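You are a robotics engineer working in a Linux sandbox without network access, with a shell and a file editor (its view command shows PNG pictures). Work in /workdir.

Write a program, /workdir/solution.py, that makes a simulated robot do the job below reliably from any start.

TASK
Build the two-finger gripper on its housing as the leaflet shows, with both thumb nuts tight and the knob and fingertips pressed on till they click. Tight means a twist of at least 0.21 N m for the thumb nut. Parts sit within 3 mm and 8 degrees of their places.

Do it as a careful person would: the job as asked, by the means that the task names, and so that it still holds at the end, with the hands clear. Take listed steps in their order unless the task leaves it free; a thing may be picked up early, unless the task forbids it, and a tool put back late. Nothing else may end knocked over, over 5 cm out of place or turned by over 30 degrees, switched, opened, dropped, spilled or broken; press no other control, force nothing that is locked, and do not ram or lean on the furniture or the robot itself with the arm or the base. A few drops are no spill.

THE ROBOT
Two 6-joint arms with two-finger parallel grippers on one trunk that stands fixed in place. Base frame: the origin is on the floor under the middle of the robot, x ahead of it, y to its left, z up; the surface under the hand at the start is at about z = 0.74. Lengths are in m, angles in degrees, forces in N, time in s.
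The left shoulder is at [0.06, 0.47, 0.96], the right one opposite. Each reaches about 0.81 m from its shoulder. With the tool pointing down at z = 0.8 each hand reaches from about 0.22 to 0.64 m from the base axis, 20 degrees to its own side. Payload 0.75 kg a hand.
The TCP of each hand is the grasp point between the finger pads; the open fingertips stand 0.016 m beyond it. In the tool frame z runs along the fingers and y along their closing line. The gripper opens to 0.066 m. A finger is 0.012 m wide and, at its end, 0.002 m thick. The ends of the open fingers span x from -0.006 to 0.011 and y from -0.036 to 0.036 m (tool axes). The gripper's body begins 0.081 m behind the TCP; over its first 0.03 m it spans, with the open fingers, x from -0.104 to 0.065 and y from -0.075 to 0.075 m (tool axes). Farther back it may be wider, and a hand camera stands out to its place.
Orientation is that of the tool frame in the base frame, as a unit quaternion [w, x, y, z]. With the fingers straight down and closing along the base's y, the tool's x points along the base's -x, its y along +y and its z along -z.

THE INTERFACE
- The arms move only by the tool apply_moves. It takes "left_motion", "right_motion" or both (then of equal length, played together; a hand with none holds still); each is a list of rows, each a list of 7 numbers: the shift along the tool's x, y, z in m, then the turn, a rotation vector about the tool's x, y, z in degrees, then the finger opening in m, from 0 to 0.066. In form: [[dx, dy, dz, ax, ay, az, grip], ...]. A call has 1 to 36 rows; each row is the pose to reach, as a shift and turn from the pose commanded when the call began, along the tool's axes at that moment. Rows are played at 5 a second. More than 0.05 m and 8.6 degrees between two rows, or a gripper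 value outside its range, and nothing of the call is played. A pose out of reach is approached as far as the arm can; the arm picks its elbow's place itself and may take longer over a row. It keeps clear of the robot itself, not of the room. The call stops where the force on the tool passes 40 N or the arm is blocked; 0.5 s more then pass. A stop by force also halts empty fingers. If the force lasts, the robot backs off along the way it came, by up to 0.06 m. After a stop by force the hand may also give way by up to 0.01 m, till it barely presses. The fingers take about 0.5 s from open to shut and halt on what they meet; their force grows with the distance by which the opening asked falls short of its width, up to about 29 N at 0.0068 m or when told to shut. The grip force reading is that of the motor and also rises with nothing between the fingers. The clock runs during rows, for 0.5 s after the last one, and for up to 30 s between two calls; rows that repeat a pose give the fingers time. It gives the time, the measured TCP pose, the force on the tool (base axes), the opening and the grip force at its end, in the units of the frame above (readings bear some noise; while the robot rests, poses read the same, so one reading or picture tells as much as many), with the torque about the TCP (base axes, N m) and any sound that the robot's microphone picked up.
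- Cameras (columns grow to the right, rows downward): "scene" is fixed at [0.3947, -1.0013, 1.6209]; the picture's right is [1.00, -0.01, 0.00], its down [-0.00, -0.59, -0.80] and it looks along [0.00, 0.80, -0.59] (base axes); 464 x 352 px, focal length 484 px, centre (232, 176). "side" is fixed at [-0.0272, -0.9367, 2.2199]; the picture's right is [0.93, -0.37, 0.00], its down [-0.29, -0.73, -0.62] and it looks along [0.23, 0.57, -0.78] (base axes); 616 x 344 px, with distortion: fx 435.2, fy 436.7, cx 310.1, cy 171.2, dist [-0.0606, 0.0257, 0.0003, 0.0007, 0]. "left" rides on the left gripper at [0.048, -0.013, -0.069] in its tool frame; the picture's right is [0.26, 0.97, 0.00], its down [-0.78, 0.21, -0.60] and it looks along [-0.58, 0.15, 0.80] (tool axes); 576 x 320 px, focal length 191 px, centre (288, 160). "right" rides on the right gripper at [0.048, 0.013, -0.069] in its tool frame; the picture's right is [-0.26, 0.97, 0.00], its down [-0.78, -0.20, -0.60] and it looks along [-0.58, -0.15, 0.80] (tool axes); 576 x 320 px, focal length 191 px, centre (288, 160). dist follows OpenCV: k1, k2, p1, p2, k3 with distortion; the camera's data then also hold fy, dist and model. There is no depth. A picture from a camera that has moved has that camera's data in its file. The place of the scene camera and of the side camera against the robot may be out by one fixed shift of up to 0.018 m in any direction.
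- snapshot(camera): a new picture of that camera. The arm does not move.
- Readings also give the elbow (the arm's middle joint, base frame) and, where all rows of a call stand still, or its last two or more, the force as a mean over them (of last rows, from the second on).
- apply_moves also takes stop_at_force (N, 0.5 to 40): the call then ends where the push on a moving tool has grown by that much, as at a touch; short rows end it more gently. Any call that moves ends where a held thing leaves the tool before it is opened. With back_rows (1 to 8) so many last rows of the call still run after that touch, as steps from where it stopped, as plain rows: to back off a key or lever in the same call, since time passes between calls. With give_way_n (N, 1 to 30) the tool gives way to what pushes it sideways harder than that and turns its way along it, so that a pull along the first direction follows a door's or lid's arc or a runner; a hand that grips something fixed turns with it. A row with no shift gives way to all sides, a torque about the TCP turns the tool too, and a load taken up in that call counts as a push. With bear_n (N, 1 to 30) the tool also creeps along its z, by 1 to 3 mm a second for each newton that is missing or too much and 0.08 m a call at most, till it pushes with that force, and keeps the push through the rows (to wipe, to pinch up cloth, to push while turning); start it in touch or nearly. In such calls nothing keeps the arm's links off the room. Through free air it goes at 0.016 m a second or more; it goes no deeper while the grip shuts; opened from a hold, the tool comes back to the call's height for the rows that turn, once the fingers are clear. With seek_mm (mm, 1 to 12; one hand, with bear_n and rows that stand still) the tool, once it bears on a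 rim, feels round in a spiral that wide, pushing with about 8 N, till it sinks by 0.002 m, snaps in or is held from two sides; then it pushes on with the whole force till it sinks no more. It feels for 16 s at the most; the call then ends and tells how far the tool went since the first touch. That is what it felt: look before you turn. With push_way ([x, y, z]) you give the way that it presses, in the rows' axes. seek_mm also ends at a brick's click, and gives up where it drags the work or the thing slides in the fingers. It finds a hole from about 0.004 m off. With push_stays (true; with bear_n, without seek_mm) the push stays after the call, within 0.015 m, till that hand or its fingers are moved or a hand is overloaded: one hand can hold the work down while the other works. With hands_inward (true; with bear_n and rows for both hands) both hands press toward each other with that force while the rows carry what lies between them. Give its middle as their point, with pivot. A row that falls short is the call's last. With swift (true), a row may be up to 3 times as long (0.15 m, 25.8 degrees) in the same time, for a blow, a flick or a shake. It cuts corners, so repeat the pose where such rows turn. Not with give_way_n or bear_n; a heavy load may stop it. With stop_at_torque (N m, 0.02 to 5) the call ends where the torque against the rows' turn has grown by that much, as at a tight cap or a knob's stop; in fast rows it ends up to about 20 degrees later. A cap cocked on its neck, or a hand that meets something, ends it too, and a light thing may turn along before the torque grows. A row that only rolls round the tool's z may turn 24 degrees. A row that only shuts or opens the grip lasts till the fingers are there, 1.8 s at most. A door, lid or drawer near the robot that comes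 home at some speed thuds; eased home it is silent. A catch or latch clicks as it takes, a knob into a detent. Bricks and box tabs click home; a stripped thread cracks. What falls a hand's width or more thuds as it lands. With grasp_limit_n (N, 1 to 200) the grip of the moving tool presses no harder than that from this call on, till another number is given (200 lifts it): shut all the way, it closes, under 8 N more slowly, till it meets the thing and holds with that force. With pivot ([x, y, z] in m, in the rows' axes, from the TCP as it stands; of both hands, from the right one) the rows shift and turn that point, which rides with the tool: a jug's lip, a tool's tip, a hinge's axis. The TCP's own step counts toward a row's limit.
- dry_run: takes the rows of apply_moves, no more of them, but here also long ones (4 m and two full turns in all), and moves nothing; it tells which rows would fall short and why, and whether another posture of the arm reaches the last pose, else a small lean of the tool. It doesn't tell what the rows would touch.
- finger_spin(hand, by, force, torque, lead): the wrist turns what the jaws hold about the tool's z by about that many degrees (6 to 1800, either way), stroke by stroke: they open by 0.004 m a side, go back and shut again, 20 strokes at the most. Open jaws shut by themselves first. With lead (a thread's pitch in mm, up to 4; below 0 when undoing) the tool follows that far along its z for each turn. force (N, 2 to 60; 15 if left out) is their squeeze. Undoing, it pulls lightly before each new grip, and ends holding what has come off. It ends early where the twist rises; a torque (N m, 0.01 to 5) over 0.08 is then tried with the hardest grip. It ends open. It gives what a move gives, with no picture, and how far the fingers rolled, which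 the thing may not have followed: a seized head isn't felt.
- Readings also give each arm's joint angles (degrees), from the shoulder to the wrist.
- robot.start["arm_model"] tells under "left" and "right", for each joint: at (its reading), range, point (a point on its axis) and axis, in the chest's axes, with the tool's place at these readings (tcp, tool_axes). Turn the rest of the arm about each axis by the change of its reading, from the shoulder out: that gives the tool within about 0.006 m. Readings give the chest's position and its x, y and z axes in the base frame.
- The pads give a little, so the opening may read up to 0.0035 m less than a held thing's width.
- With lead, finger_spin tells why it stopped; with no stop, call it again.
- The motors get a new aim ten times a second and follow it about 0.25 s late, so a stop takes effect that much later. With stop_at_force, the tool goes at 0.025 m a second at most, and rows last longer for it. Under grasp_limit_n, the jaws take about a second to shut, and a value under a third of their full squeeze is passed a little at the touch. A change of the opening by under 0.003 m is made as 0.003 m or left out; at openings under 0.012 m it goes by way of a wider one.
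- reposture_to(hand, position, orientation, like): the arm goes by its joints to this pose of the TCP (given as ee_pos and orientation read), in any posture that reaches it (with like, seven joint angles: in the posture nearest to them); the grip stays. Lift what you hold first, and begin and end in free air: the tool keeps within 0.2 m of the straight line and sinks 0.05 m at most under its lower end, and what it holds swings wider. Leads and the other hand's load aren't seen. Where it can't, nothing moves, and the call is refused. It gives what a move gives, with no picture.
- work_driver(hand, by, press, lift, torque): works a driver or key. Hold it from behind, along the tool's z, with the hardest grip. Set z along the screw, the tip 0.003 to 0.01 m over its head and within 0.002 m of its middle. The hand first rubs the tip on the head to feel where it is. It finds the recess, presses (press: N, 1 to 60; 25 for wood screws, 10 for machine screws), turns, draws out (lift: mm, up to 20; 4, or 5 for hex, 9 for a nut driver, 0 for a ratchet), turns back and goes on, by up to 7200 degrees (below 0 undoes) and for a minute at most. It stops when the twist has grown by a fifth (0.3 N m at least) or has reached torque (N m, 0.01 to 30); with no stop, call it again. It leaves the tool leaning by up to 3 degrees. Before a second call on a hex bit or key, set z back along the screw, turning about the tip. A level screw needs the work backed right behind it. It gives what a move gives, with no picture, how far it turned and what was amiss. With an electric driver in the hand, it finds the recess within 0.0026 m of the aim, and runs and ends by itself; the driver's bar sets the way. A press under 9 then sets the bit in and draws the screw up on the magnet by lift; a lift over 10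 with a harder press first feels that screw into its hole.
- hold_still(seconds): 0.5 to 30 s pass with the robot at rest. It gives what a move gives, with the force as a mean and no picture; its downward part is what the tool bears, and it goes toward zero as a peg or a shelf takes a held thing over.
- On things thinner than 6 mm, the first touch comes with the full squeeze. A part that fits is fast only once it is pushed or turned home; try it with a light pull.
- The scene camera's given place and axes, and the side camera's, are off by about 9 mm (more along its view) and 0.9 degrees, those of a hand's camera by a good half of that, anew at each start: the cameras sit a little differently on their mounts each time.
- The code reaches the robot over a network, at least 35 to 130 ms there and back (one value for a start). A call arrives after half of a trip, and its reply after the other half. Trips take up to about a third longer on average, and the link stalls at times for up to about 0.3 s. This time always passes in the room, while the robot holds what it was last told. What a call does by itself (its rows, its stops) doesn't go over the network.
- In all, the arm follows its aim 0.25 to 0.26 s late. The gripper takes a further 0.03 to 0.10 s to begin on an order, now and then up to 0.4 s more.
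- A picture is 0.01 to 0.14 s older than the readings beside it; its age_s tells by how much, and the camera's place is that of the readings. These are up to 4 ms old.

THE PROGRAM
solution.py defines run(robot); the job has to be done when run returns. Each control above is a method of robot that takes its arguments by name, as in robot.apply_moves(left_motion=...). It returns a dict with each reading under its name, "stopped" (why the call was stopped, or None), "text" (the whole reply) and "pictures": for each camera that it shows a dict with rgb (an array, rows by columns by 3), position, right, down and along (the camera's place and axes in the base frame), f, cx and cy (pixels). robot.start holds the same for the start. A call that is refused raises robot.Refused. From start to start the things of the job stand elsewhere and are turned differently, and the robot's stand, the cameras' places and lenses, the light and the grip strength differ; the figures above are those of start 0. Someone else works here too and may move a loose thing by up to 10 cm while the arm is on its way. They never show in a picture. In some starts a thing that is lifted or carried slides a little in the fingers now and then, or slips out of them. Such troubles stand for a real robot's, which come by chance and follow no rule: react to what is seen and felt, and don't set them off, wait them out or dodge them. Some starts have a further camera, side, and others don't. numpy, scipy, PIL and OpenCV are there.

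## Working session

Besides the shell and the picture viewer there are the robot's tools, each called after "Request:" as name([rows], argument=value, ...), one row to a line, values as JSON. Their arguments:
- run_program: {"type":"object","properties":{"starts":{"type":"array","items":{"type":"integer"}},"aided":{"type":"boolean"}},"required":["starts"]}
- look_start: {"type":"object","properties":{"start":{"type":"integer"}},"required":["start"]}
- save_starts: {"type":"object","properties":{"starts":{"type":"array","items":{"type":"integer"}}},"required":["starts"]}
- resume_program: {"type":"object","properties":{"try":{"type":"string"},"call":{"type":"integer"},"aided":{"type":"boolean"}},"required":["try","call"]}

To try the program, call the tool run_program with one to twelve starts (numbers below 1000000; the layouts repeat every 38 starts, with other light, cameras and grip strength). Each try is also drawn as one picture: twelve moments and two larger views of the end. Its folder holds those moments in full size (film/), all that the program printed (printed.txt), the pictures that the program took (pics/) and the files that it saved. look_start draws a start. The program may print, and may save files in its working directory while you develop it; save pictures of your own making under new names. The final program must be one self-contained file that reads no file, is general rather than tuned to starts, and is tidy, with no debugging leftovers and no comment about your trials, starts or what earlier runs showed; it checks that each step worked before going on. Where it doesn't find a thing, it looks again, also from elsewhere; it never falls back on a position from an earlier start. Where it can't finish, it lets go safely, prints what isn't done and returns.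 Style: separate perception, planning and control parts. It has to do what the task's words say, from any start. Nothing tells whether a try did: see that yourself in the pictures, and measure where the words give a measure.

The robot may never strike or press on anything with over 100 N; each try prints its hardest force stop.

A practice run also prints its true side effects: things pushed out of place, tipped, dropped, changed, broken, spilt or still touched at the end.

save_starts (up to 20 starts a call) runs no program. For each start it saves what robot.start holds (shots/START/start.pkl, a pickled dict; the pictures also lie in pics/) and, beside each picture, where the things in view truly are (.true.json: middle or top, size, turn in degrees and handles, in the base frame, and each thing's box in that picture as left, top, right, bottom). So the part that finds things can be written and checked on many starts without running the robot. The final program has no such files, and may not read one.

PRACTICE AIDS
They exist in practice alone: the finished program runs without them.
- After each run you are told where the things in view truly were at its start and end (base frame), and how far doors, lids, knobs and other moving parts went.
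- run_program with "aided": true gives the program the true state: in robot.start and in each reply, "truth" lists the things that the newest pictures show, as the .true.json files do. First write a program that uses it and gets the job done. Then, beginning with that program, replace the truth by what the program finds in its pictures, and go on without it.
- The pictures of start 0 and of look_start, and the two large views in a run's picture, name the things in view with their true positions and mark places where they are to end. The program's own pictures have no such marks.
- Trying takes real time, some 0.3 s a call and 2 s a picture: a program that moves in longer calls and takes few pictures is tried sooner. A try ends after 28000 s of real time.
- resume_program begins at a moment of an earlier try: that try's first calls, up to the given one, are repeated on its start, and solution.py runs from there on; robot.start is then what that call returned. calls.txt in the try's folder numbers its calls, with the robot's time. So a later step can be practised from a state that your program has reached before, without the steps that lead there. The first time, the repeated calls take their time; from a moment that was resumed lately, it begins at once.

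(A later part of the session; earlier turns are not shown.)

```bash
cd /workdir; sed -n 1,420p src/j_job.py
```

```text
# ======================================================================================
# Control: taking parts and putting them down
# ======================================================================================

def grasp(cell, part, plan):
    """Grips a part as planned. Returns the arm."""
    scene, hold, arm = cell.scene, plan.hold, cell.use(plan.side)
    part.local = part.local @ inverse(part.pose()) @ plan.start

    def goal(height):
        return raised(part.pose() @ hold.local, height)

    cell.travel(arm, goal(HOVER), hold.opening(8 * MM))
    cell.confirm(arm, part)
    arm.glide(goal(HOVER - 10 * MM))
    if not arm.glide(goal(4 * MM), grip=hold.opening(6 * MM), rest=1) or np.abs(arm.error(goal(4 * MM), PAD)[:3]).max() > 6 * MM:
        cell.doubted.add(part)
        raise Setback(f"the hand did not get down to the {part.kind.name}")
    cell.confirm(arm, part)
    arm.step(goal(0))
    arm.settle(goal(0), spread([0.8, 0.8, 1.0], 1.0))
    arm.set_grip(0)
    if arm.opening > hold.span + 1.5 * MM:
        arm.set_grip(0)
    note('  closed %.1f' % (arm.opening * 1e3), arm.reply[arm.side + '_grip_force'], mmdeg(arm.error(goal(0), PAD))) #D
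    part.narrowest = hold.width - 4.5 * MM
    if not part.narrowest < arm.opening < hold.span + 2 * MM:
        arm.set_grip(hold.opening(8 * MM))
        cell.doubted.add(part)
        raise Setback(f"the fingers did not close on the {part.kind.name}")
    scene.hand_over(part, arm)
    part.local = frame([0, -carry(part.local @ hold.local, PAD)[1], 0]) @ part.local
    scene.loosen(part, spread([0.4, 0.4, 0.3], [0.7, 1.0, 1.0 if part.kind.period else 0.01]))
    if not hold.exact:
        twist = twist_between(part.local, inverse(hold.squared), PAD)
        part.local = twisted(part.local, 0.6 * twist * [0, 0, 0, 1, 1, 1], PAD)
        scene.loosen(part, 0.4 * np.abs(twist) * [0, 0, 0, 1, 1, 1] + spread(0.5, 0.5), frame(PAD))
    return arm


def take(cell, part, plan):
    """Grips a part and lifts it. Returns the arm."""
    arm = grasp(cell, part, plan)
    cell.rise(arm, HOVER + max(part.rim - part.pose()[2, 3], 0))
    before = part.local.copy() #D
    cell.see(arm)
    note('  in hand', mmdeg(twist_between(before, part.local, PAD))) #D
    return arm


def lower(arm, goal, point, push, lowest):
    """Goes down toward a tool pose until something bears the push, a click is heard or point is at lowest above it.

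    Returns how high the point then is.
    """
    wanted = height = -arm.error(goal, point)[2]
    idle, clicks, softness = np.clip(arm.force[2] + 1, -2, 2), arm.clicks, arm.softness(point)[0]
    out = [] #D
    while height > lowest and arm.clicks == clicks:
        lead = height - wanted
        if lead > 3 * MM + push * softness or lead > 3 * MM and arm.force[2] > idle + push:
            break
        wanted = min(wanted, height) - (2.5 if lead < 8 * MM else 3.5) * MM
        borne = np.clip(2 * (lead - 2 * MM), 0, height - wanted)
        going = arm.bear(raised(goal, wanted + borne), point, borne / softness)
        height = -arm.error(goal, point)[2]
        e = arm.error(goal, point); out.append('%.1f/%.0f(%.1f,%.1f)%.0f' % (height * 1e3, (height - wanted) * 1e3, -e[0] * 1e3, -e[1] * 1e3, arm.force[2]) + ('r%.0f' % (arm.force[:2] @ unit(arm.pose()[:2, 3] - SHOULDERS[arm.side][:2])) if height - wanted > 4 * MM else '') + sound(arm.reply)) #D
        if not going:
            break
    note('  lower', ' '.join(out if len(out) < 12 else out[:4] + ['..'] + out[-7:])) #D
    if height - wanted > 3 * MM:
        arm.step(raised(goal, height - 1 * MM), free=False)
    return height


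def set_down(cell, arm, part, pose):
    """Puts the held part on the table at a pose, upright or lying."""
    def goal(height):
        return raised(pose, height + TABLE - carry(pose, part.shape.corners)[:, 2].min()) @ inverse(part.local)

    cell.travel(arm, goal(HOVER))
    cell.see(arm)
    arm.glide(goal(4 * MM))
    lower(arm, goal(0), part.local[:3, 3], 3, -8 * MM)
    cell.check_hold(arm)
    stood, lying = part.pose(), tilt_of(pose) > 45
    arm.set_grip(arm.opening + 12 * MM)
    rests = frame(np.r_[(stood - pose)[:2, 3], 0]) @ pose if lying else about_z(yaw_of(stood), [*stood[:2, 3], TABLE])
    cell.scene.put(part, None, rests, spread([1.5, 1.5, 0.05], [0.02, 0.02, 2 if part.kind.period or lying else 0.01]))
    cell.rise(arm, HOVER)
    cell.confirm(arm, part)


# ======================================================================================
# Control: screwing a thumb nut down
# ======================================================================================

class NutRunner:
    """Runs a nut that stands on its stud down in strokes, and tightens it."""

    TIGHT, AIM = 0.24, 0.29

    def __init__(self, cell, seat, nut):
        self.cell, self.seat, self.nut = cell, seat, nut
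        self.strokes = plan_strokes(self.axis(), cell.obstacles([nut]))
        if self.strokes is None:
            raise Setback("no hand can turn the thumb nut")
        self.arm = cell.use(self.strokes.side)
        note('STROKES', self.arm.side, self.strokes.lean, self.strokes.headings[[0, -1]]) #D

    def axis(self):
        return self.cell.housing.pose() @ frame(self.nut.local[:3, 3])

    def gap(self):
        return self.nut.local[2, 3] - self.seat.local[2, 3]

    def tool(self, heading, firm=False):
        return self.strokes.tool(self.axis(), heading, firm)

    def look(self):
        self.cell.scene.loosen(self.nut, spread([0.02, 0.02, 0.6], 0.01))
        self.cell.scene.loosen(self.cell.housing, spread([0.7, 0.7, 0], [0, 0, 0.5]))
        self.cell.confirm(self.arm, self.cell.housing)

    def come_down(self, heading, firm=False):
        self.cell.travel(self.arm, raised(self.tool(heading, firm), 25 * MM), self.strokes.hold.opening(Strokes.GAP))
        self.look()
        self.arm.glide(self.tool(heading, firm), rest=1)
        self.look()

    def grip(self, heading, firm=False):
        self.arm.settle(self.tool(heading, firm), spread([0.8, 0.8, 1.5], 1), tries=4)
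        self.arm.set_grip(0)
        if abs(self.arm.opening - self.strokes.hold.width + 1.5 * MM) > 3.5 * MM:
            self.let_go()
            raise Setback("the fingers did not close on the thumb nut")

    def let_go(self):
        return self.arm.set_grip(self.strokes.hold.opening(Strokes.GAP))

    def sweep(self, headings, sink=0.0, **options):
        """Carries the hand round the nut. False where it was stopped."""
        arm = self.arm
        if self.strokes.lean:
            return arm.follow([arm.joints_for(raised(self.tool(h), -sink)) for h in headings[1:]], free=False, **options)
        if sink:
            arm.step(raised(self.tool(headings[0]), -sink), free=False)
        return arm.roll(headings[0] - headings[-1], 22 if options.pop("swift", False) else 8, **options)

    def run_down(self):
        """Strokes until the twist rises. Returns the angle that the hand turned."""
        headings, turned = self.strokes.headings, 0.0
        self.come_down(headings[0])
        while True:
            self.grip(headings[0])
            free = self.sweep(headings, 2 * MM * (self.gap() > self.seat.release - 1 * MM), stop_at_torque=0.1)
            angle = (headings[0] - self.strokes.heading(self.axis(), self.arm.pose()) + 20) % 360 - 20
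            note('  stroke %.0f gap %.1f' % (angle, self.gap() * 1e3), mmdeg(self.arm.error(self.tool(headings[0] - angle), PAD))[:3], self.arm.force, self.arm.moment, 'g %.1f' % (self.arm.opening * 1e3), sound(self.arm.reply)) #D
            turned += angle
            self.nut.local = raised(self.nut.local, -min(THREAD_PITCH * angle / 360, max(self.gap(), 0)))
            if not self.let_go() or not free or turned > 2600:
                self.cell.rise(self.arm, 25 * MM)
                self.look()
                return turned
            self.sweep(headings[::-1], swift=True)
            self.look()

    def tighten(self):
        """Turns on in short steps. Returns the twist reached, against what the empty hand reads on the same way."""
        arm, headings = self.arm, self.strokes.headings
        headings = headings[max(len(headings) // 2 - 3, 0)] - np.arange(0, min(46, np.ptp(headings) + 1), 5)
        self.come_down(headings[0], True)

        def turn_to(heading):
            return arm.follow([arm.joints_for(self.tool(heading, True))], free=False)

        idle = []
        for heading in headings[1:]:
            turn_to(heading)
            idle.append(arm.moment[2])
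        for heading in headings[-2::-3]:
            turn_to(heading)
        arm.step(self.tool(headings[0], True))
        self.grip(headings[0], True)
        twist = 0.0
        out = [] #D
        for heading in headings[1:]:
            going = turn_to(heading)
            astray = np.linalg.norm(arm.error(self.tool(self.strokes.heading(self.axis(), arm.pose()), True), PAD)[:2])
            twist = max(twist, arm.moment[2] - np.mean(idle))
            out.append('%.0f:M%.2f e%.1f F%.0f%s' % (wrap(headings[0] - self.strokes.heading(self.axis(), arm.pose())), arm.moment[2], astray * 1e3, np.hypot(*arm.force[:2]), sound(arm.reply))) #D
            if twist > self.AIM or astray > 3.5 * MM or not going:
                break
        note('  tighten %.2f idle' % twist, np.array(idle), ' | '.join(out)) #D
        self.let_go()
        self.cell.rise(arm, 25 * MM)
        self.look()
        return twist

    def run(self):
        """Returns the twist at which the nut was left."""
        turned = 0.0
        for _ in range(8):
            turned += self.run_down()
            note('  run down %.0f gap %.1f' % (turned, self.gap() * 1e3)) #D
            for enough in (self.AIM - 0.02, self.TIGHT) if self.gap() < 1.8 * MM else ():
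                twist = self.tighten()
                if twist > enough:
                    return twist
            if turned > 2600:
                break
        raise Setback("the thumb nut did not get tight")


# ======================================================================================
# The job
# ======================================================================================

NUDGES = np.array([(0, 0, 0), (0, 0, 0), (0.8, 0, 0), (-0.8, 0, 0), (0, 0.8, 0), (0, -0.8, 0)]) * MM
HOME = 3.5 * MM
ELBOW_ROOM = Shape(block("white", 180, 180, 0, 10), spacing=200)


class Job:
    """Builds the gripper, seat by seat in the leaflet's order."""

    def __init__(self, cell):
        self.cell, self.scene, self.housing = cell, cell.scene, cell.housing
        self.placed, self.done, self.twists = {}, [], []
        self.plan, self.failed = None, []

    def build(self):
        if not self.cell.surveyed:
            self.cell.survey()
        for seat in SEATS[len(self.done):]:
            checkpoint(self) #D
            self.persist(self.complete, seat)
            self.done.append(seat)
        checkpoint(self) #D
        for seat in self.done:
            if seat.kind is FINGERTIP:
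                self.persist(self.true_up, seat)

    def persist(self, step, seat):
        """Takes a step for a seat, and takes it up again after each setback."""
        self.failed = []
        for tries_left in range(8, -1, -1):
            try:
                return step(seat)
            except Setback as setback:
                note('SETBACK', setback) #D
                print(f"Setback with the {seat.kind.name}: {setback}.")
                self.draw_back()
                if not tries_left:
                    raise setback

    def draw_back(self):
        for arm in self.cell.arms.values():
            if arm not in self.cell.parked:
                try:
                    self.cell.rise(arm, np.clip(0.92 - arm.pose()[2, 3], 0.015, 0.05))
                except Setback:
                    pass

    def complete(self, seat):
        cell = self.cell
        cell.doubted -= set(self.placed.values())
        for part in self.scene.things:
            if part.kind is seat.kind and (part.lost or part in cell.doubted) and seat not in self.placed:
                self.look_in_seat(seat, part)
        cell.find_lost((seat.kind, HOUSING, HOLDER))
        if self.housing.lost:
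            raise Setback("the housing was not found")
        if seat not in self.placed:
            self.fit(seat, *self.fetch(seat))
        if seat.how == "screw":
            self.twists.append(NutRunner(cell, seat, self.placed[seat]).run())
        elif seat.how == "click" and not self.placed[seat].clicked:
            self.press(seat, self.placed[seat])

    def look_in_seat(self, seat, part):
        """Sees whether a part that went missing over its seat has fallen into it."""
        place = self.place_of(seat)
        offset = (inverse(self.housing.pose()) @ part.pose() - place)[:3, 3]
        if np.hypot(*offset[:2]) < 0.02 and offset[2] > -0.01 and not part.searches and not self.housing.lost:
            self.cell.doubted.discard(part)
            self.lodge(seat, part, place)
            try:
                self.inspect(seat, part)
            except Setback:
                pass

    def place_of(self, seat):
        """Where on the housing a part belongs, given where the sliding part under it has come to lie."""
        if not seat.on:
            return seat.local
        shift = (self.placed[seat.on].local @ inverse(seat.on.local) @ seat.local)[:2, 3] - seat.local[:2, 3]
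        return frame(np.r_[shift, 0]) @ seat.local

    def goals(self, seat):
        return alike(seat.kind, self.housing.pose() @ raised(self.place_of(seat), seat.release))

    def spots(self, part):
        return free_spots(part.kind, self.cell.obstacles([part]), self.scene.table)

    def fetch(self, seat):
        """Gets a part for a seat into a hand. Returns the arm, the part and its goal."""
        cell, rise = self.cell, seat.entry + 16 * MM
        for arm in cell.arms.values():
            part = cell.held(arm)
            if part:
                hold = self.plan.hold = copy.copy(self.plan.hold)
                hold.local = inverse(part.local)
                cost, goal = best_stance(arm.side, hold, self.goals(seat), cell.obstacles(), 2.5 * MM, rise)
                if part.kind is seat.kind and hold.exact and self.plan not in self.failed and cost < 10:
                    return cell.use(arm.side), part, goal
                self.put_away(arm, part)
        for _ in range(8):
            parts = [t for t in self.scene.things if t.kind is seat.kind and not t.gone() and t not in self.placed.values()]
            if not parts:
                raise Setback(f"the {seat.kind.name} was not found")
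            early = self.shut_in(seat)
            part, self.plan, direct = (*early, False) if early else self.choose(seat, parts, rise)
            note('INSTALL' if direct else 'MOVE', part.kind.name, self.plan.side, 'lean', self.plan.hold.lean, 'cant', self.plan.hold.cant, self.plan.hold.skew, 'w', self.plan.hold.width, 'cost %.1f' % self.plan.cost, 't %.0f' % cell.arms[self.plan.side].reply['time']) #D
            arm = take(cell, part, self.plan)
            if direct:
                return arm, part, self.plan.goal
            set_down(cell, arm, part, self.plan.goal)
        raise Setback(f"the {seat.kind.name} could not be taken to its place")

    def put_away(self, arm, part):
        """Stands the held part on the table; one that has swung far in the fingers, as nearly upright as the hand can."""
        hold, spots = copy.copy(self.plan.hold), self.spots(part)
        swing = twist_between(part.local, inverse(hold.squared), PAD) * [0, 0, 0, 1, 1, 1]
        for share in (0, 0.3, 0.6, 1):
            hold.local = inverse(twisted(part.local, share * swing, PAD))
            pose = plan_set_down(arm.side, hold, spots, self.cell.obstacles())
            if pose is not None:
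                return set_down(self.cell, self.cell.use(arm.side), part, pose @ hold.local @ part.local)
        raise Setback(f"there is no room to put the {part.kind.name} down")

    def loose(self):
        return [t for t in self.scene.things if t.parent is None and t.kind.grips and not t.lost and tilt_of(t.pose()) < 30]

    def choose(self, seat, parts, rise):
        """The next transfer: of a part to its seat, else to a spot that suits better, else of a thing that is in the way."""
        cell, kind, goals = self.cell, seat.kind, self.goals(seat)
        options, fallen = [], [part for part in parts if tilt_of(part.pose()) > 30]
        for part in fallen:
            plan = plan_righting(kind, part.pose(), cell.obstacles([part]), self.scene.table)
            if plan:
                return part, plan, False
        parts = [part for part in parts if part not in fallen]
        for part in parts:
            plan = plan_transfer(kind, alike(kind, part.pose()), goals, rise, cell.obstacles([part]), self.failed)
            options += [(plan.cost, part, plan, True)] if plan else []
        for part in parts if not options or min(o[0] for o in options) > 11 else ():
            legs = plan_staging(kind, part.pose(), self.spots(part), goals, rise, cell.obstacles([part]))
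            if legs:
                options.append((max(leg.cost + leg.hold.cost for leg in legs) + 4, part, legs[0], False))
        if options:
            return min(options, key=lambda o: o[0])[1:]
        for part in parts:
            fixed = cell.obstacles(self.loose() + [part])
            legs = plan_staging(kind, part.pose(), free_spots(kind, fixed, self.scene.table), goals, rise, fixed)
            for other in self.loose() if legs else ():
                if other is not part and hinders((other.shape, other.pose()), kind, legs):
                    kept = cell.obstacles(more=[(ELBOW_ROOM, legs[0].start), (ELBOW_ROOM, legs[0].goal)])
                    spots = free_spots(other.kind, kept, self.scene.table)
                    plan = plan_removal(other.kind, other.pose(), spots, cell.obstacles([other]))
                    if plan:
                        return other, plan, False
        raise Setback(f"the {kind.name} can't be reached")

    def shut_in(self, seat):
        """A part that will be hard to get at once a seat is filled, and a transfer that takes it away. None if there is none."""
        cell, filled = self.cell, (seat.kind.shape, self.housing.pose() @ seat.local)
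        wanted = [later.kind for later in SEATS[SEATS.index(seat) + 1:]]
        for part in self.loose():
            if part.kind in wanted and np.linalg.norm(part.middle() - self.housing.middle()) < 0.26:
                then = min([t.cost for t in ways_to_take(part.kind, part.pose(), cell.obstacles([part], [filled]))] + [np.inf])
                plan = then > 8 and plan_removal(part.kind, part.pose(), self.spots(part), cell.obstacles([part]))
                if plan and plan.cost < then - 3:
                    return part, plan
        return None

    def fit(self, seat, arm, part, goal):
        """Puts the held part into its seat and lets go."""
        cell, housing = self.cell, self.housing
        way_round = frame(R=(inverse(housing.pose()) @ goal)[:3, :3])
        if seat.on:
            self.scene.loosen(self.placed[seat.on], spread([1.2, 0.2, 0.1], 0.2))

        def place():
            return frame(self.place_of(seat)[:3, 3]) @ way_round

        def tool(height):
            return housing.pose() @ raised(place(), height) @ inverse(part.local)

        def gap():
            return twist_between(housing.pose() @ place(), part.pose(), part.pose()[:3, 3])

        clear = max(seat.entry + 16 * MM, self.scene.with_load(housing).high[2] + 10 * MM - seat.local[2, 3])
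        for attempt, nudge in enumerate(NUDGES):
            if part.shape.radius > 0.05:
                self.look_past(arm, tool(clear))
            if part.shape.radius > 0.05 or not attempt:
                cell.travel(arm, drawn_in(arm.side, tool(clear), 0, 0))
                cell.confirm(arm, housing)
                arm.glide(tool(seat.entry + 11 * MM))
            arm.step(tool(seat.entry + 7 * MM), rest=1)
            seen = cell.confirm(arm, housing).get(part, Fit())
            if 0 < seen.quality < FAIR - 0.1 or not self.has_room(arm, tool(seat.release)):
                self.failed.append(self.plan)
                raise Setback(f"the {part.kind.name} has shifted too far in the fingers")
            for height in (4 * MM, 2 * MM):
                arm.step(frame(nudge) @ tool(seat.entry + height))
            arm.settle(frame(nudge) @ tool(seat.entry + 2 * MM), spread([0.5, 0.5, 1.3], 0.7), part.local[:3, 3])
```

```bash
cd /workdir; sed -n 420,641p src/j_job.py
```

```text
            arm.settle(frame(nudge) @ tool(seat.entry + 2 * MM), spread([0.5, 0.5, 1.3], 0.7), part.local[:3, 3])
            note('  entry', mmdeg(arm.error(frame(nudge) @ tool(seat.entry + 2 * MM), part.local[:3, 3]))) #D
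            above = arm.pose()[2, 3]
            if self.insert(seat, arm, part, frame(nudge) @ tool(0)):
                break
            seen = cell.see(arm).get(part, Fit())
            note('  DOWN', mmdeg(gap())) #D
            if self.is_home(seat, gap()) and not 0 < seen.quality < FAIR - 0.1:
                break
            cell.rise(arm, above + 8 * MM - arm.pose()[2, 3])
        else:
            self.failed.append(self.plan)
            raise Setback(f"the {part.kind.name} did not go in")
        if seat.how == "screw":
            self.start_thread(arm, part)
        if seat.slides and (part.clicked or seat.how != "click"):
            self.centre(seat, arm, part)
        height = 0 if part.clicked or seat.how not in ("click", "screw") else gap()[2]
        self.let_go(arm)
        self.lodge(seat, part, raised(place(), height))
        cell.rise(arm, HOVER)
        self.inspect(seat, part, arm)

    def look_past(self, arm, tool):
        """Looks at the housing from beside a tool pose at which the held part hides it."""
        across = np.r_[tool[:2, 1], 0] * np.sign(arm.mount[1, 3])
        for shift in (-65 * MM, 100 * MM):
            pose = frame(shift * across) @ tool
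            if reachable(arm.side, pose, 2 * MM) and self.cell.obstacles().clearance(pose, *self.cell.outline(arm)) > 8 * MM:
                self.cell.travel(arm, pose)
                self.cell.confirm(arm, self.housing)
                return

    def insert(self, seat, arm, part, goal):
        """Brings the held part down into its seat. True where its depth or its click leaves no doubt that it is in."""
        point, clicks = part.local[:3, 3], arm.clicks
        engaged = {"slide": HOME, "click": seat.entry / 2}.get(seat.how)
        height = lower(arm, goal, point, 5, seat.release if seat.how == "drop" else -6 * MM)
        self.cell.check_hold(arm)
        if engaged and height > engaged and arm.clicks == clicks:
            arm.seek(8, 3)
            height, part.shaken = -arm.error(goal, point)[2], True
            note('  SEEK', -mmdeg(arm.error(goal, point)), sound(arm.reply)[:150]) #D
            if seat.how == "slide" and engaged < height < seat.entry - 5 * MM:
                height = lower(arm, goal, point, 5, -6 * MM)
            elif seat.how == "click" and arm.clicks == clicks:
                self.cell.see(arm)
        if seat.how == "click" and height < engaged and arm.clicks == clicks and tilt_of(part.pose()) < 10:
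            lower(arm, goal, point, 24, -2 * MM)
            part.shaken = True
        self.cell.check_hold(arm)
        part.clicked = seat.how == "click" and arm.clicks > clicks
        home = part.clicked or seat.how == "slide" and height < engaged
        part.shaken = part.shaken and not home
        return home

    def overhang(self, seat, part):
        """How far a part lies from its place along the racks."""
        return (inverse(self.housing.pose()) @ part.pose() - seat.local)[0, 3]

    def centre(self, seat, arm, part):
        """Slides a held part that is a rack, or rides on one, to its place."""
        self.cell.see(arm)
        goal = frame(-self.overhang(seat, part) * self.housing.pose()[:3, 0]) @ arm.pose()
        before = self.overhang(seat, part) #D
        arm.settle(goal, spread([0.6, 0.6, 1.5], 1.5), part.local[:3, 3], 3)
        note('  centre %.1f -> %.1f' % (before * 1e3, self.overhang(seat, part) * 1e3)) #D
        while seat.on:
            seat, carrier = seat.on, self.placed[seat.on]
            carrier.local = frame([-self.overhang(seat, carrier), 0, 0]) @ carrier.local

    def true_up(self, seat):
        """Measures where a fingertip has come to stand, and slides its rack back if that is off its place."""
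        self.complete(seat)
        cell, part = self.cell, self.placed[seat]
        for _ in range(3):
            self.inspect(seat, part)
            note('  OVERHANG %.1f' % (self.overhang(seat, part) * 1e3)) #D
            plans = abs(self.overhang(seat, part)) > 1.6 * MM and best_holds(
                holds_of(part.kind, True), alike(part.kind, part.pose()), cell.obstacles([part]), 6 * MM, HOVER)
            if not plans:
                return
            self.plan = plans[0]
            arm = grasp(cell, part, self.plan)
            self.centre(seat, arm, part)
            self.let_go(arm)
            self.lodge(seat, part, seat.local)
            cell.rise(arm, HOVER)

    def let_go(self, arm):
        """Opens the fingers as wide as there is room for, and keeps them clear of the part."""
        pose, obstacles = arm.pose(), self.cell.obstacles()
        openings = [self.plan.hold.opening(gap * MM) for gap in (7, 4.5, 2.5)]
        rooms = [obstacles.clearance([raised(pose, h) for h in (0, 0.012, 0.03)], *hand_points(o), 1.5 * MM) for o in openings]
        arm.set_grip(next(o for o, room in zip(openings, rooms) if room > rooms[-1] - 0.3 * MM))
        note('  let go', mmdeg(arm.error(pose, PAD))) if np.abs(arm.error(pose, PAD)[:2]).max() > 1.2 * MM else 0 #D
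        arm.settle(raised(pose, 2 * MM), spread([1.3, 1.3, 6], 3), tries=2)

    def lodge(self, seat, part, place):
        doubt = spread([1.2 if seat.slides else 0.3, 0.6 if seat.on else 0.3, 2], [0.5, 0.5, 1 if part.kind.period else 0.01])
        self.scene.put(part, self.housing, place, doubt)
        self.placed[seat] = part

    def has_room(self, arm, tool):
        room = self.cell.obstacles().clearance(tool, *hand_points(arm.opening + 2 * MM))
        return reachable(arm.side, tool, -2 * MM) and room > -2 * MM

    @staticmethod
    def is_home(seat, gap):
        """Whether a held part that is this far from its place may be let go."""
        highest = {"click": seat.entry / 2 + 1 * MM, "drop": seat.entry - 4 * MM, "screw": seat.entry}.get(seat.how, HOME)
        lowest = seat.release - 2.5 * MM if seat.how == "screw" else -np.inf
        may_miss = seat.how == "click" or seat.how == "screw" and gap[2] > seat.entry - 1.3 * MM
        return (lowest < gap[2] < highest and np.linalg.norm(gap[3:5]) < np.radians(8)
                and np.linalg.norm(gap[:2]) < (1.8 if may_miss else 3.2) * MM)

    def start_thread(self, arm, nut):
        """Gives the held nut its first turn, as far as the hand has room."""
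        obstacles, outline = self.cell.obstacles(), hand_points(self.plan.hold.opening(Strokes.GAP))
        path = []
        for angle in range(0, 121, 8):
            tool = raised(nut.pose(), -2 * MM) @ about_z(-angle) @ inverse(nut.local)
            in_reach = reachable(arm.side, np.array([tool, raised(tool, HOVER)])).all()
            if not in_reach or obstacles.clearance(tool, *outline) < 1.5 * MM:
                break
            path.append(arm.joints_for(tool))
        if path:
            arm.follow(path, free=False)
        note('  first stroke', 8 * len(path), arm.force, arm.moment, sound(arm.reply)) #D

    def inspect(self, seat, part, arm=None):
        """Makes sure by sight that a part sits in its place: from the hand that let it go, and if need be from elsewhere."""
        scene, place = self.scene, part.local

        def judge(view):
            before, results = scene.state(), []
            for lift in np.arange(0, seat.entry + 3 * MM, 5 * MM):
                self.lodge(seat, part, raised(place, lift))
                fits = scene.observe(view)
                fit = fits.get(part, Fit())
                results.append((fit.quality - 0.08 * (lift > 0) if fit.seen > 5 else -1, scene.state()))
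                record(self.cell, view, fits) if not lift else 0 #D
                scene.restore(before)
                if results[0][0] > SURE:
                    break
            quality, state = max(results, key=lambda r: r[0])
            if quality > FAIR:
                scene.restore(state)
            note('  SEATED', part.kind.name, mmdeg(twist_between(seat.local, part.local, seat.local[:3, 3]))[:3], *['%.2f' % r[0] for r in results]) #D
            return quality

        def stands_high():
            return part.local[2, 3] - seat.local[2, 3] > 3.3 * MM and seat.how not in ("click", "screw")

        quality = judge(arm.look()) if arm else 0
        if quality < FAIR + 0.05 or stands_high():
            quality = max([quality] + [judge(view) for view in self.cell.views_of(part.middle(), 0.09, 2)])
        if 0 <= quality < FAIR - 0.04:
            del self.placed[seat]
            scene.put(part, None, part.pose(), spread(1, 1))
            part.lost = True
            raise Setback(f"the {part.kind.name} is not in its place")
        if stands_high():
            del self.placed[seat]
            part.rim = self.housing.pose()[2, 3] + seat.local[2, 3] + seat.entry - 20 * MM
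            raise Setback(f"the {part.kind.name} is not all the way in")

    def press(self, seat, part):
        """Presses on a part with the shut fingers until it clicks; after failures off its middle, as it may be cocked."""
        cell, aside = self.cell, 4 * NUDGES[len(self.failed) % len(NUDGES)]

        def top():
            return carry(self.housing.pose(), np.r_[part.local[:2, 3], seat.local[2, 3] + part.shape.high[2]] + aside)

        plan = plan_press(top(), cell.obstacles([part]))
        if plan is None:
            raise Setback(f"no hand can press the {part.kind.name} on")
        side, pose, point = plan
        arm = cell.use(side)

        def tool(height):
            return frame(top() + height * UP - pose[:3, :3] @ point, pose[:3, :3])

        cell.travel(arm, tool(seat.entry + 22 * MM), 0.03)
        self.scene.loosen(part, spread([0.3, 0.3, 1], 0.3))
        cell.confirm(arm, self.housing)
        arm.set_grip(0)
        arm.glide(tool(seat.entry + 3 * MM))
        arm.settle(tool(seat.entry + 3 * MM), spread([1, 1, 1.5], 1.5), point)
        clicks = arm.clicks
        height = lower(arm, tool(0), point, 27, -4 * MM)
        cell.rise(arm, HOVER)
        arm.set_grip(0.04)
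        part.local = raised(part.local, seat.local[2, 3] - part.local[2, 3])
        self.inspect(seat, part, arm)
        part.clicked = arm.clicks > clicks or max(height, part.local[2, 3] - seat.local[2, 3]) < 1 * MM
        if not part.clicked:
            self.failed.append(self.plan)
            raise Setback(f"the {part.kind.name} did not click")

    def withdraw(self):
        """Stands down whatever a hand still holds, and takes both hands out of the way."""
        for arm in self.cell.arms.values():
            try:
                if self.cell.held(arm):
                    self.put_away(arm, self.cell.held(arm))
                elif arm.grip < arm.opening - 3 * MM:
                    arm.set_grip(arm.opening + 10 * MM)
                self.cell.park(arm)
            except Exception as trouble:
                print(f"The {arm.side} hand is not out of the way: {trouble}.")


def run(robot):
    job = Job(Cell(robot))
    try:
        job.build()
        print("The gripper is built; the thumb nuts took {:.2f} and {:.2f} N m.".format(*job.twists))
    except Exception as trouble:
        left = ", ".join(seat.kind.name for seat in SEATS[len(job.done):])
        print(f"Not finished: {trouble}. Still to be done: {left or 'the last check of the fingertips'}.")
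    job.withdraw()
```

```bash
cd /workdir; cat src/g_planning.py src/g_planning2.py src/g_planning3.py
```

```text
# ======================================================================================
# Planning: room for the hand
# ======================================================================================

REACH = 0.601
BODY_MARGIN = 7 * MM


def hand_points(opening):
    """Points on the hand in the tool's frame, and the margin that each needs."""
    jaw = JAW_POINTS + [0, opening / 2, 0]
    points = np.vstack([jaw, jaw * [1, -1, 1], BODY_POINTS])
    return points, np.r_[np.tile(np.clip(-0.06 * jaw[:, 2], 0, 1), 2), np.full(len(BODY_POINTS), BODY_MARGIN)]


class Obstacles:
    """The table and the solids that stand on it, for telling how near the hand comes to them."""

    def __init__(self, bodies):
        self.bodies, self.solids = bodies, []
        for shape, T in bodies:
            for solid in shape.solids:
                if solid.radius > 7.5 * MM:
                    corners, normals = carry(T, solid.corners), solid.normals @ T[:3, :3].T
                    self.solids.append((corners.min(0), corners.max(0), normals, solid.offsets + normals @ T[:3, 3]))

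    def level_distance(self, places):
        """How far places on the table lie from the box round the nearest body."""
        distance = np.full(places.shape[:-1], np.inf)
        for shape, T in self.bodies:
            box = cv2.boxPoints(cv2.minAreaRect(carry(T, shape.corners)[:, :2].astype(np.float32)))
            sides = unit(box[[1, 3]] - box[0])
            beyond = np.abs((places - box.mean(0)) @ sides.T) - np.linalg.norm(box[[1, 3]] - box[0], axis=1) / 2
            distance = np.minimum(distance, np.linalg.norm(np.maximum(beyond, 0), axis=-1))
        return distance

    def clearance(self, poses, points, margins=0.0, enough=0.02):
        """The least gap, up to enough, that points on the tool leave in any of the tool's poses."""
        poses = np.reshape(poses, (-1, 4, 4))
        X = (points @ poses[:, :3, :3].transpose(0, 2, 1) + poses[:, None, :3, 3]).reshape(-1, 3)
        margins = (margins * np.ones((len(poses), len(points)))).ravel()
        gap, slack = min(enough, (X[:, 2] - margins).min() - TABLE), enough + margins.max()
        order = np.argsort(X[:, 2])
        X, margins = X[order], margins[order]
        low, high = X.min(0), X.max(0)
        for first, last, normals, offsets in self.solids:
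            if (first - slack > high).any() or (last + slack < low).any():
                continue
            below = X[:np.searchsorted(X[:, 2], last[2] + slack)]
            near = np.flatnonzero(((below > first - slack) & (below < last + slack)).all(1))
            if len(near):
                gap = min(gap, ((X[near] @ normals.T - offsets).max(1) - margins[near]).min())
        return gap


def reachable(side, T, spare=0.0):
    q = backward(side, T)
    return (wrist_distance(side, T) < REACH - spare) & ((q > JOINT_LOW) & (q < JOINT_HIGH)).all(-1)


def drawn_in(side, T, height, pull):
    """T lifted to at least that height and drawn toward the shoulder by pull, or more where reach demands it."""
    T = raised(T, max(height - T[2, 3], 0))
    wrist = T[:3, 3] - HAND_LENGTH * T[:3, 2] - SHOULDERS[side]
    out = np.hypot(*wrist[:2])
    wanted = max(min(out - pull, np.sqrt(max((REACH - 0.008) ** 2 - wrist[2] ** 2, 0))), min(out, 0.22))
    return frame(np.r_[wrist[:2] * (wanted / out - 1), 0]) @ T


def joint_steps(side, start, end, longest, widest):
    """Postures evenly between two, the tool's steps no longer and its turns no wider than that."""
    poses = forward(side, np.linspace(start, end, 13))
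    shift = np.linalg.norm(np.diff(poses[:, :3, 3], axis=0), axis=1).max() * 12
    angle = np.degrees(np.arccos(np.clip(((poses[1:, :3, :3] * poses[:-1, :3, :3]).sum((1, 2)) - 1) / 2, -1, 1))).max() * 12
    count = int(max(shift / longest, angle / widest)) + 1
    return list(np.linspace(start, end, count + 1)[1:])


def plan_route(side, start, goal, obstacles, points, margins):
    """Postures from one tool pose to another, over whatever stands between. None if there is no way.

    The room round the hand has to grow as it moves off sideways from either end.
    """
    ends = [start, goal]
    for growth, enough in ((0.35, 14 * MM), (0.1, 4 * MM)):
        rooms = [obstacles.clearance(T, points, margins, enough) - 2 * MM for T in ends]
        for height, pull in ((0, 0), (0.87, 0), (0.91, 0), (0.95, 0), (0.95, 0.06), (1.0, 0.06), (1.0, 0.14), (1.06, 0.2)):
            stops = backward(side, np.array([start] + [drawn_in(side, T, height, pull) for T in ends if height] + [goal]))
            legs = [(a, b) for a, b in zip(stops, stops[1:]) if np.abs(a - b).max() > 0.2]
            if not legs:
                return [stops[-1]]
            poses = forward(side, [q for leg in legs for q in joint_steps(side, *leg, 8 * MM, 4)])
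            needs = np.min([room + growth * np.linalg.norm((poses - T)[:, :2, 3], axis=1) for room, T in zip(rooms, ends)], 0)
            if obstacles.clearance(poses, points, margins + np.minimum(needs, 18 * MM)[:, None], 1 * MM) >= 0:
                return [q for leg in legs for q in joint_steps(side, *leg, 0.04, 18) + [leg[1]]]
    return None


# ======================================================================================
# Planning: how to hold a part
# ======================================================================================

LEANS = (0, 8, -8, 15, -15, 22, -22, 29, -29, 36, -36, 43, -43)
CANTS = (0, 5, -5, 10, -10, 15, -15)
SKEWS = (0, 10, -10, 20, -20)
YAWS = range(0, 360, 15)
HOVER = 30 * MM


class Hold:
    """A tool pose in a part's frame, the fingers closing across one of its grips.

    With cant they don't close level, and with skew not square to the faces. Such holds reach farther but are less exact.
    """

    def __init__(self, grip, heading, lean, depth, cant=0, skew=0):
        self.lean, self.cant, self.skew, self.width = lean, cant, skew, grip.width * MM
        R = axis_turn(2, heading + skew) @ axis_turn(0, cant) @ leaning(0, lean)
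        along, side, askew = np.radians(np.abs([lean, cant, skew]))
        drop = (JAW_TIP * MM - PAD[2]) * np.cos(along) + 4.8 * MM * np.sin(along) + self.width / 2 * np.sin(side)
        self.local = frame(np.array([grip.x, grip.y, grip.top - depth]) * MM + drop * UP - R @ PAD, R)
        self.squared = frame(self.local[:3, 3], leaning(heading, lean))
        self.span = self.width / np.cos(askew) + (14 * np.tan(askew) + 0.7 * depth * np.tan(side)) * MM
        self.exact = not (cant or skew or grip.in_hole)
        self.cost = (grip.cost + (lean / 12) ** 2 + max(-lean, 0) / 10 + (cant / 6) ** 2 + (skew / 8) ** 2
                     + 0.4 * (grip.depths[0] - depth) + (not self.exact))
        self.possible = (self.span < 0.0605 and (not cant or depth - grip.width * np.sin(side) > 3.3)
                         and not (grip.in_hole and (skew or abs(lean) > 25)))

    def opening(self, gap):
        return min(self.span + 2 * gap, FULL_OPENING)


@functools.cache
def holds_of(kind, exact):
    """The exact holds of a kind of part, or all of them, the best first."""
    cants, skews = ((0,), (0,)) if exact or kind.period < 90 else (CANTS, SKEWS)
    holds = [Hold(grip, heading, lean, depth, cant, skew) for grip in kind.grips for depth in grip.depths
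             for heading in (grip.headings if kind.period > 180 else grip.headings[:1])
             for lean in LEANS for cant in cants for skew in skews]
    return sorted([hold for hold in holds if hold.possible and (hold.exact or not exact)], key=lambda hold: hold.cost)


def alike(kind, T):
    """The poses that can't be told from T."""
    step = kind.period or 15
    return np.array([T @ about_z(a) for a in np.arange(0, 359, step)])


def posture_cost(side, tools, rise):
    """How awkward tool poses are, with room to rise above them; infinite where they can't be reached."""
    cost = np.zeros(len(tools))
    for T in (tools, raised(tools, rise)):
        q = backward(side, T)
        limit = np.minimum(q - JOINT_LOW, JOINT_HIGH - q)[:, [0, 1, 3, 4, 5]].min(1)
        spare = REACH - wrist_distance(side, T)
        now = (6 * np.clip(1 - spare / 0.05, 0, 1) ** 3 + 3 * np.clip(1 - limit / 20, 0, 1) ** 2 + 4 * np.maximum(3.5 - limit, 0)
               + (q[:, 3] / 60) ** 2 + (q[:, 5] / 150) ** 2)
        cost = np.maximum(cost, np.where((spare > 0) & (limit > 0.5) & (q[:, 2] < JOINT_HIGH[2] - 5), now, np.inf))
    return cost


def best_stance(side, hold, poses, obstacles, gap, rise, bound=np.inf):
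    """Of a part's alike poses, the one at which a hold is best taken or let go, and its cost."""
    tools = poses @ hold.local
    costs = posture_cost(side, tools, rise)
    points, margins = hand_points(hold.opening(gap))
    best = bound, None
    for k in np.argsort(costs):
        if costs[k] >= best[0]:
            break
        room = obstacles.clearance([raised(tools[k], h) for h in (0, 0.012, 0.03)], points, margins, 5 * MM)
        cost = costs[k] + 0.25 * (5 - room / MM) ** 2
        if room > 0.7 * MM and cost < best[0]:
            best = cost, poses[k]
    return best if best[1] is not None else (np.inf, None)


class Transfer:
    """One arm taking a part with one hold from one pose to another."""

    def __init__(self, cost, side, hold, start, goal):
        self.cost, self.side, self.hold, self.start, self.goal = cost, side, hold, start, goal


def plan_transfer(kind, starts, goals, rise, obstacles, failed=()):
    """The best single transfer from any of the starts to any of the goals, or None. It shuns the likes of those that failed."""
    best, bound = None, np.inf
    for hold in holds_of(kind, True):
        for side in SHOULDERS:
            cost = hold.cost + 2 * sum((old.side, old.hold.lean) == (side, hold.lean) for old in failed)
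            if posture_cost(side, goals @ hold.local, rise).min() + cost >= bound:
                continue
            take, start = best_stance(side, hold, starts, obstacles, 6 * MM, HOVER, bound - cost)
            if start is not None:
                put, goal = best_stance(side, hold, goals, obstacles, 2.5 * MM, rise, bound - cost - take)
                if goal is not None:
                    bound = cost + take + put
                    best = Transfer(bound, side, hold, start, goal)
    return best


def free_spots(kind, obstacles, table):
    """Poses for standing a part on the table, by place and yaw, and how crowded each is; infinite where there is no room."""
    pitch, low, high = 4 * MM, kind.shape.low / MM, kind.shape.high / MM
    grid = level_grid(0.1, 0.7, -0.56, 0.56, pitch)[..., :2]
    room = np.minimum(obstacles.level_distance(grid), 4 * (grid[..., 0] - max(table[0] if table else 0.27, 0.2) - 0.012))
    poses = np.tile([about_z(yaw) for yaw in YAWS], (17 * 43, 1, 1, 1))
    poses[..., :3, 3] = level_grid(0.24, 0.56, -0.42, 0.42, 0.02).reshape(-1, 1, 3) + TABLE * UP
    foot = box_points(low[0], high[0], low[1], high[1], 0, 0, 12)[:, :2] * MM
    cells = np.round((foot @ poses[..., :2, :2].swapaxes(-1, -2) + poses[..., None, :2, 3] - grid[0, 0]) / pitch).astype(int)
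    room = room[cells[..., 0], cells[..., 1]].min(-1)
    usable = (room > 12 * MM).any(1)
    return poses[usable], np.where(room > 12 * MM, 5 * np.clip(1 - room / 0.06, 0, 1) ** 2, np.inf)[usable]


def spot_costs(side, hold, spots):
    poses, crowding = spots
    return posture_cost(side, (poses @ hold.local).reshape(-1, 4, 4), HOVER).reshape(crowding.shape) + crowding


def plan_set_down(side, hold, spots, obstacles):
    """A roomy place, and a way round, for standing a held part on the table. None if there is none."""
    poses = spots[0].reshape(-1, 4, 4)
    costs = spot_costs(side, hold, spots).ravel() + 4 * np.linalg.norm(poses[:, :2, 3] - [0.4, 0], axis=1)
    for k in [k for k in np.argsort(costs)[:1500:7] if np.isfinite(costs[k])]:
        if best_stance(side, hold, raised(poses[k:k + 1], 4 * MM), obstacles, 6 * MM, HOVER)[1] is not None:
            return poses[k]
    return None


def best_holds(holds, poses, obstacles, gap, rise):
    """For each arm, the few holds that suit a part best at any of these poses, as transfers that go nowhere."""
    found, tools = [], (poses @ np.array([hold.local for hold in holds])[:, None]).reshape(-1, 4, 4)
    for side in SHOULDERS:
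        least = posture_cost(side, tools, rise).reshape(len(holds), -1).min(1) + [hold.cost for hold in holds]
        options, bound = [], np.inf
        for k in np.argsort(least):
            if least[k] >= bound or len(options) == 8:
                break
            cost, pose = best_stance(side, holds[k], poses, obstacles, gap, rise, bound - holds[k].cost)
            if pose is not None:
                options.append(Transfer(cost + holds[k].cost, side, holds[k], pose, pose))
                bound = min(bound, options[-1].cost + 4)
        found += sorted(options, key=lambda o: o.cost + o.hold.cost)[:4]
    return sorted(found, key=lambda o: o.cost)


def ways_to_take(kind, pose, obstacles):
    return best_holds(holds_of(kind, False), alike(kind, pose), obstacles, 6 * MM, HOVER)


def plan_removal(kind, pose, spots, obstacles):
    """A transfer of a part to a roomy place, or None."""
    for take in ways_to_take(kind, pose, obstacles):
        take.goal = plan_set_down(take.side, take.hold, spots, obstacles)
        if take.goal is not None:
            return take
    return None


def plan_relay(kind, takes, puts, spots, obstacles):
    """The best spot on the table for passing a part from one of the takes to one of the puts, as two transfers, or None."""
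    turns = round(kind.period / 15) if kind.period > 90 else 1
    tables = [np.array([spot_costs(leg.side, leg.hold, spots).reshape(len(spots[0]), -1, turns).min(1).ravel()
                        + leg.cost + leg.hold.cost for leg in legs]) for legs in (takes, puts)]
    least = tables[0].min(0) + tables[1].min(0)

    def end(legs, costs, spot):
        for k in [k for k in np.argsort(costs)[:8] if np.isfinite(costs[k])]:
            cost, pose = best_stance(legs[k].side, legs[k].hold, alike(kind, spot), obstacles, 6 * MM, HOVER)
            if pose is not None:
                return costs[k], Transfer(legs[k].cost + cost, legs[k].side, legs[k].hold, legs[k].start, pose)
        return np.inf, None

    best, bound = None, np.inf
    for k in np.argsort(least)[:400]:
        if least[k] >= bound - 1:
            break
        spot = spots[0][k // turns, k % turns]
        first, down = end(takes, tables[0][:, k], spot)
        second, up = end(puts, tables[1][:, k], spot) if down else (np.inf, None)
        if first + second < bound:
            best, bound = (down, Transfer(up.cost, up.side, up.hold, up.goal, up.start)), first + second
    return best


def plan_staging(kind, pose, spots, goals, rise, obstacles):
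    """Two transfers by way of a spot on the table, or None. Where need be, the second only brings the part nearer its goal."""
    takes, puts = ways_to_take(kind, pose, obstacles), best_holds(holds_of(kind, True), goals, obstacles, 2.5 * MM, rise)
    if not takes or not puts or not len(spots[0]):
        return None
    legs = plan_relay(kind, takes, puts, spots, obstacles)
    if legs or {leg.side for leg in takes} & {leg.side for leg in puts}:
        return legs
    far = [hold for hold in holds_of(kind, False) if not hold.skew and hold.cant % 10 == 0]
    takes += [take for hold in far for take in best_holds([hold], alike(kind, pose), obstacles, 6 * MM, HOVER)]
    puts = [Transfer(hold.cost, puts[0].side, hold, goals[0], goals[0]) for hold in far]
    return plan_relay(kind, takes, puts, spots, obstacles)


def lying_holds(kind, pose):
    """The holds that keep the hand clear of the table while a part lies on it toppled."""
    holds = []
    for grip in kind.grips:
        for heading, lean in [(h, a) for h in grip.headings for a in (*range(-29, -121, -7), *range(43, 121, 7))]:
            hold = Hold(grip, heading, lean, grip.depths[0] + 6 * (abs(lean) > 65))
            tool = pose @ hold.local
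            lift = max(TABLE + 1.5 * MM - carry(tool, hand_points(hold.opening(6 * MM))[0])[:, 2].min(), 0)
            if lift < 4.5 * MM and abs(tool[2, 1]) < 0.15 and not grip.in_hole:
                hold.local, hold.cost = inverse(pose) @ raised(tool, lift), grip.cost + lift / MM + (min(abs(lean), 65) / 25) ** 2
                holds.append(hold)
    return holds


def plan_standing_up(side, hold, spots, obstacles):
    """A pose at which a part in a steeply leaning hold stands, or so nearly that it settles upright when let go, or None."""
    for tilt in (0, 7, 14) if abs(hold.lean) < 65 else ():
        eased = copy.copy(hold)
        eased.local = eased.local @ frame(PAD, axis_turn(1, np.sign(eased.lean) * tilt)) @ frame(-PAD)
        spot = plan_set_down(side, eased, spots, obstacles)
        if spot is not None:
            return spot @ eased.local @ inverse(hold.local)
    return None


def plan_righting(kind, pose, obstacles, table):
    """A transfer that stands a toppled part up, else one that lays it where that can be done. None if there is none."""
    holds, spots = lying_holds(kind, pose), free_spots(kind, obstacles, table)
    ends = [Transfer(hold.cost, side, hold, pose, plan_standing_up(side, hold, spots, obstacles))
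            for hold in holds for side in SHOULDERS]
    takes = [copy.copy(end) for end in ends]
    for take in takes:
        take.cost += best_stance(take.side, take.hold, pose[None], obstacles, 6 * MM, HOVER)[0]
    takes = [take for take in takes if np.isfinite(take.cost)]
    direct, ends = ([leg for leg in legs if leg.goal is not None] for legs in (takes, ends))
    if direct or not takes or not ends:
        return min(direct, key=lambda leg: leg.cost + tilt_of(leg.goal) / 2, default=None)
    rest = frame(-np.r_[carry(pose, kind.shape.middle)[:2], TABLE]) @ pose
    lying = Kind(kind.name, 360, [solid.moved(rest) for solid in kind.shape.solids])
    places, crowding = free_spots(lying, obstacles, table)
    legs = plan_relay(lying, takes, ends, (places @ rest, crowding), obstacles)
    return legs and legs[0]


def hinders(body, kind, legs):
    """Whether a body stands in the way of these transfers."""
    obstacles = Obstacles([body])
    return any(obstacles.clearance([raised(pose @ leg.hold.local, h) for h in (0, 0.012, 0.03)],
                                   *hand_points(leg.hold.opening(6 * MM))) < 0.7 * MM
               for leg in legs for pose in (leg.start, leg.goal)
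               ) or obstacles.level_distance(carry(legs[0].goal, kind.shape.points)[:, :2]).min() < 13 * MM


def plan_press(top, obstacles):
    """The arm, its tool pose and the point of its shut fingers for pressing straight down on a point. None if there is none."""
    options = []
    for lean in LEANS:
        point = np.array([3.7 + 4.8 * np.sign(lean), 0, JAW_TIP]) * MM
        tools = np.array([frame(top - R @ point, R) for R in (leaning(heading, lean) for heading in range(0, 360, 15))])
        for side in SHOULDERS:
            options += [(cost + (lean / 10) ** 2, side, T, point) for cost, T in zip(posture_cost(side, tools, HOVER), tools)]
    for cost, side, T, point in sorted(options, key=lambda o: o[0]):
        if np.isfinite(cost) and obstacles.clearance(T, *hand_points(0)) > 3 * MM:
            return side, T, point
    return None


# ======================================================================================
# Planning: where to look from, and how to turn a nut
# ======================================================================================

# The left hand's x, y, heading and lean for a sweep of the table; the right hand's are mirrored.
SWEEP = ((0.26, 0.44, -90, -20), (0.26, 0.35, -90, -20), (0.32, 0.36, -60, -20), (0.42, 0.36, 0, -20), (0.5, 0.36, 0, -20),
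         (0.5, 0.28, -30, -20), (0.54, 0.28, -60, -10), (0.54, 0.2, -60, 0), (0.5, 0.12, 0, 10), (0.42, 0.1, -40, -5),
         (0.34, 0.06, 10, -20), (0.3, 0.01, 0, -20), (0.3, 0.14, -30, -20))
# The heights and the turns of the heading by which one sweep differs from the next.
SWEEP_VARIANTS = ((0.9, 0), (0.93, 25), (0.89, -25))


def sweep_poses(side, height, swing):
    way = 1 if side == "left" else -1
    poses = [frame([x, way * y, height], leaning(way * (heading + swing), lean)) for x, y, heading, lean in SWEEP]
    return [T for T in poses if reachable(side, T)]


def viewpoints(point, distance, count, obstacles, outlines):
    """Of the arms with these outlines, the one that looks at a point best, and tool poses that face it from different sides."""
    looks = [(heading, lean) for heading in range(-180, 180, 30) for lean in (-15, 0, 15, 30, 42)]
    poses = np.array([frame(point - distance * R[:, 2], R) for R in (leaning(*look) for look in looks)])
    headings, leans = np.array(looks, float).T
    best = np.inf, None, []
    for side, outline in outlines.items():
        costs, chosen, total = posture_cost(side, poses, 0.01) + (leans / 20) ** 2, [], 0.0
        while len(chosen) < count and np.isfinite(costs.min()):
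            k = costs.argmin()
            if obstacles.clearance(poses[k], *outline) > 12 * MM:
                chosen, total = chosen + [k], total + costs[k]
                costs += 12 * np.exp(-(wrap(headings - headings[k]) / 40) ** 2)
            costs[k] = np.inf
        total += 30 * (count - len(chosen))
        if total < best[0]:
            best = total, side, sorted(poses[chosen], key=lambda T: backward(side, T)[5])
    return best[1:]


class Strokes:
    """The headings through which one hand, leaning by so much, can carry a nut round clockwise."""

    GAP = 7 * MM

    def __init__(self, side, lean, headings):
        self.side, self.lean, self.headings = side, lean, headings
        self.hold = Hold(NUT.grips[0], 0, lean, 11)

    def tool(self, nut, heading, firm=False):
        """An upright hand has the nut on its roll axis, unless the grip is to be firm."""
        return nut @ about_z(heading) @ self.hold.local @ frame([0 if self.lean else PAD[0] - (3 if firm else 0.5) * MM, 0, 0])

    def heading(self, nut, tool):
        return yaw_of((inverse(nut) @ tool)[:3, :3] @ leaning(0, self.lean).T)


def plan_strokes(nut, obstacles):
    """The strokes that screw a nut down soonest, or None."""
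    best = -np.inf, None
    for lean in (0, 8, 15, 22, 29, 36, 43):
        for side in SHOULDERS:
            strokes = Strokes(side, lean, np.arange(360, -361, -8.0))
            tools = np.array([strokes.tool(nut, heading) for heading in strokes.headings])
            q, outline = backward(side, tools), hand_points(strokes.hold.opening(Strokes.GAP))
            free = (reachable(side, tools, 11 * MM) & reachable(side, raised(tools, 25 * MM))
                    & (np.abs(q[:, 3]) < 70) & (np.abs(q[:, 5]) < 160))
            for k in np.flatnonzero(free):
                free[k] = obstacles.clearance([tools[k], raised(tools[k], -6 * MM)], *outline, 5 * MM) > 1.5 * MM
            ends = np.flatnonzero(np.diff(np.r_[0, free, 0]))
            for first, last in zip(ends[::2], ends[1::2]):
                spare = max(last - first - (12 if lean else 37), 0)
                run = slice(first + spare // 2, last - (spare + 1) // 2)
                tight = np.clip(1 - (REACH - wrist_distance(side, tools[run]).max()) / 0.04, 0, 1)
                score = 8 * (last - first - spare) - 0.6 * lean - 15 * tight + 30 * (lean == 0)
                if last - first > 3 and score > best[0]:
                    best = score, Strokes(side, lean, strokes.headings[run])
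    return best[1]
```

Request:
save_starts(starts=[28,29,30,31,32,33,34,35,36,37])

```text
shots/28: start.pkl, pics/000_scene.true.json, pics/000_right.true.json, pics/000_left.true.json, pics/000_side.true.json
shots/29: start.pkl, pics/000_scene.true.json, pics/000_right.true.json, pics/000_left.true.json, pics/000_side.true.json
shots/30: start.pkl, pics/000_scene.true.json, pics/000_right.true.json, pics/000_left.true.json, pics/000_side.true.json
shots/31: start.pkl, pics/000_scene.true.json, pics/000_right.true.json, pics/000_left.true.json, pics/000_side.true.json
shots/32: start.pkl, pics/000_scene.true.json, pics/000_right.true.json, pics/000_left.true.json, pics/000_side.true.json
shots/33: start.pkl, pics/000_scene.true.json, pics/000_right.true.json, pics/000_left.true.json, pics/000_side.true.json
shots/34: start.pkl, pics/000_scene.true.json, pics/000_right.true.json, pics/000_left.true.json, pics/000_side.true.json
shots/35: start.pkl, pics/000_scene.true.json, pics/000_right.true.json, pics/000_left.true.json, pics/000_side.true.json
shots/36: start.pkl, pics/000_scene.true.json, pics/000_right.true.json, pics/000_left.true.json, pics/000_side.true.json
shots/37: start.pkl, pics/000_scene.true.json, pics/000_right.true.json, pics/000_left.true.json, pics/000_side.true.json
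```

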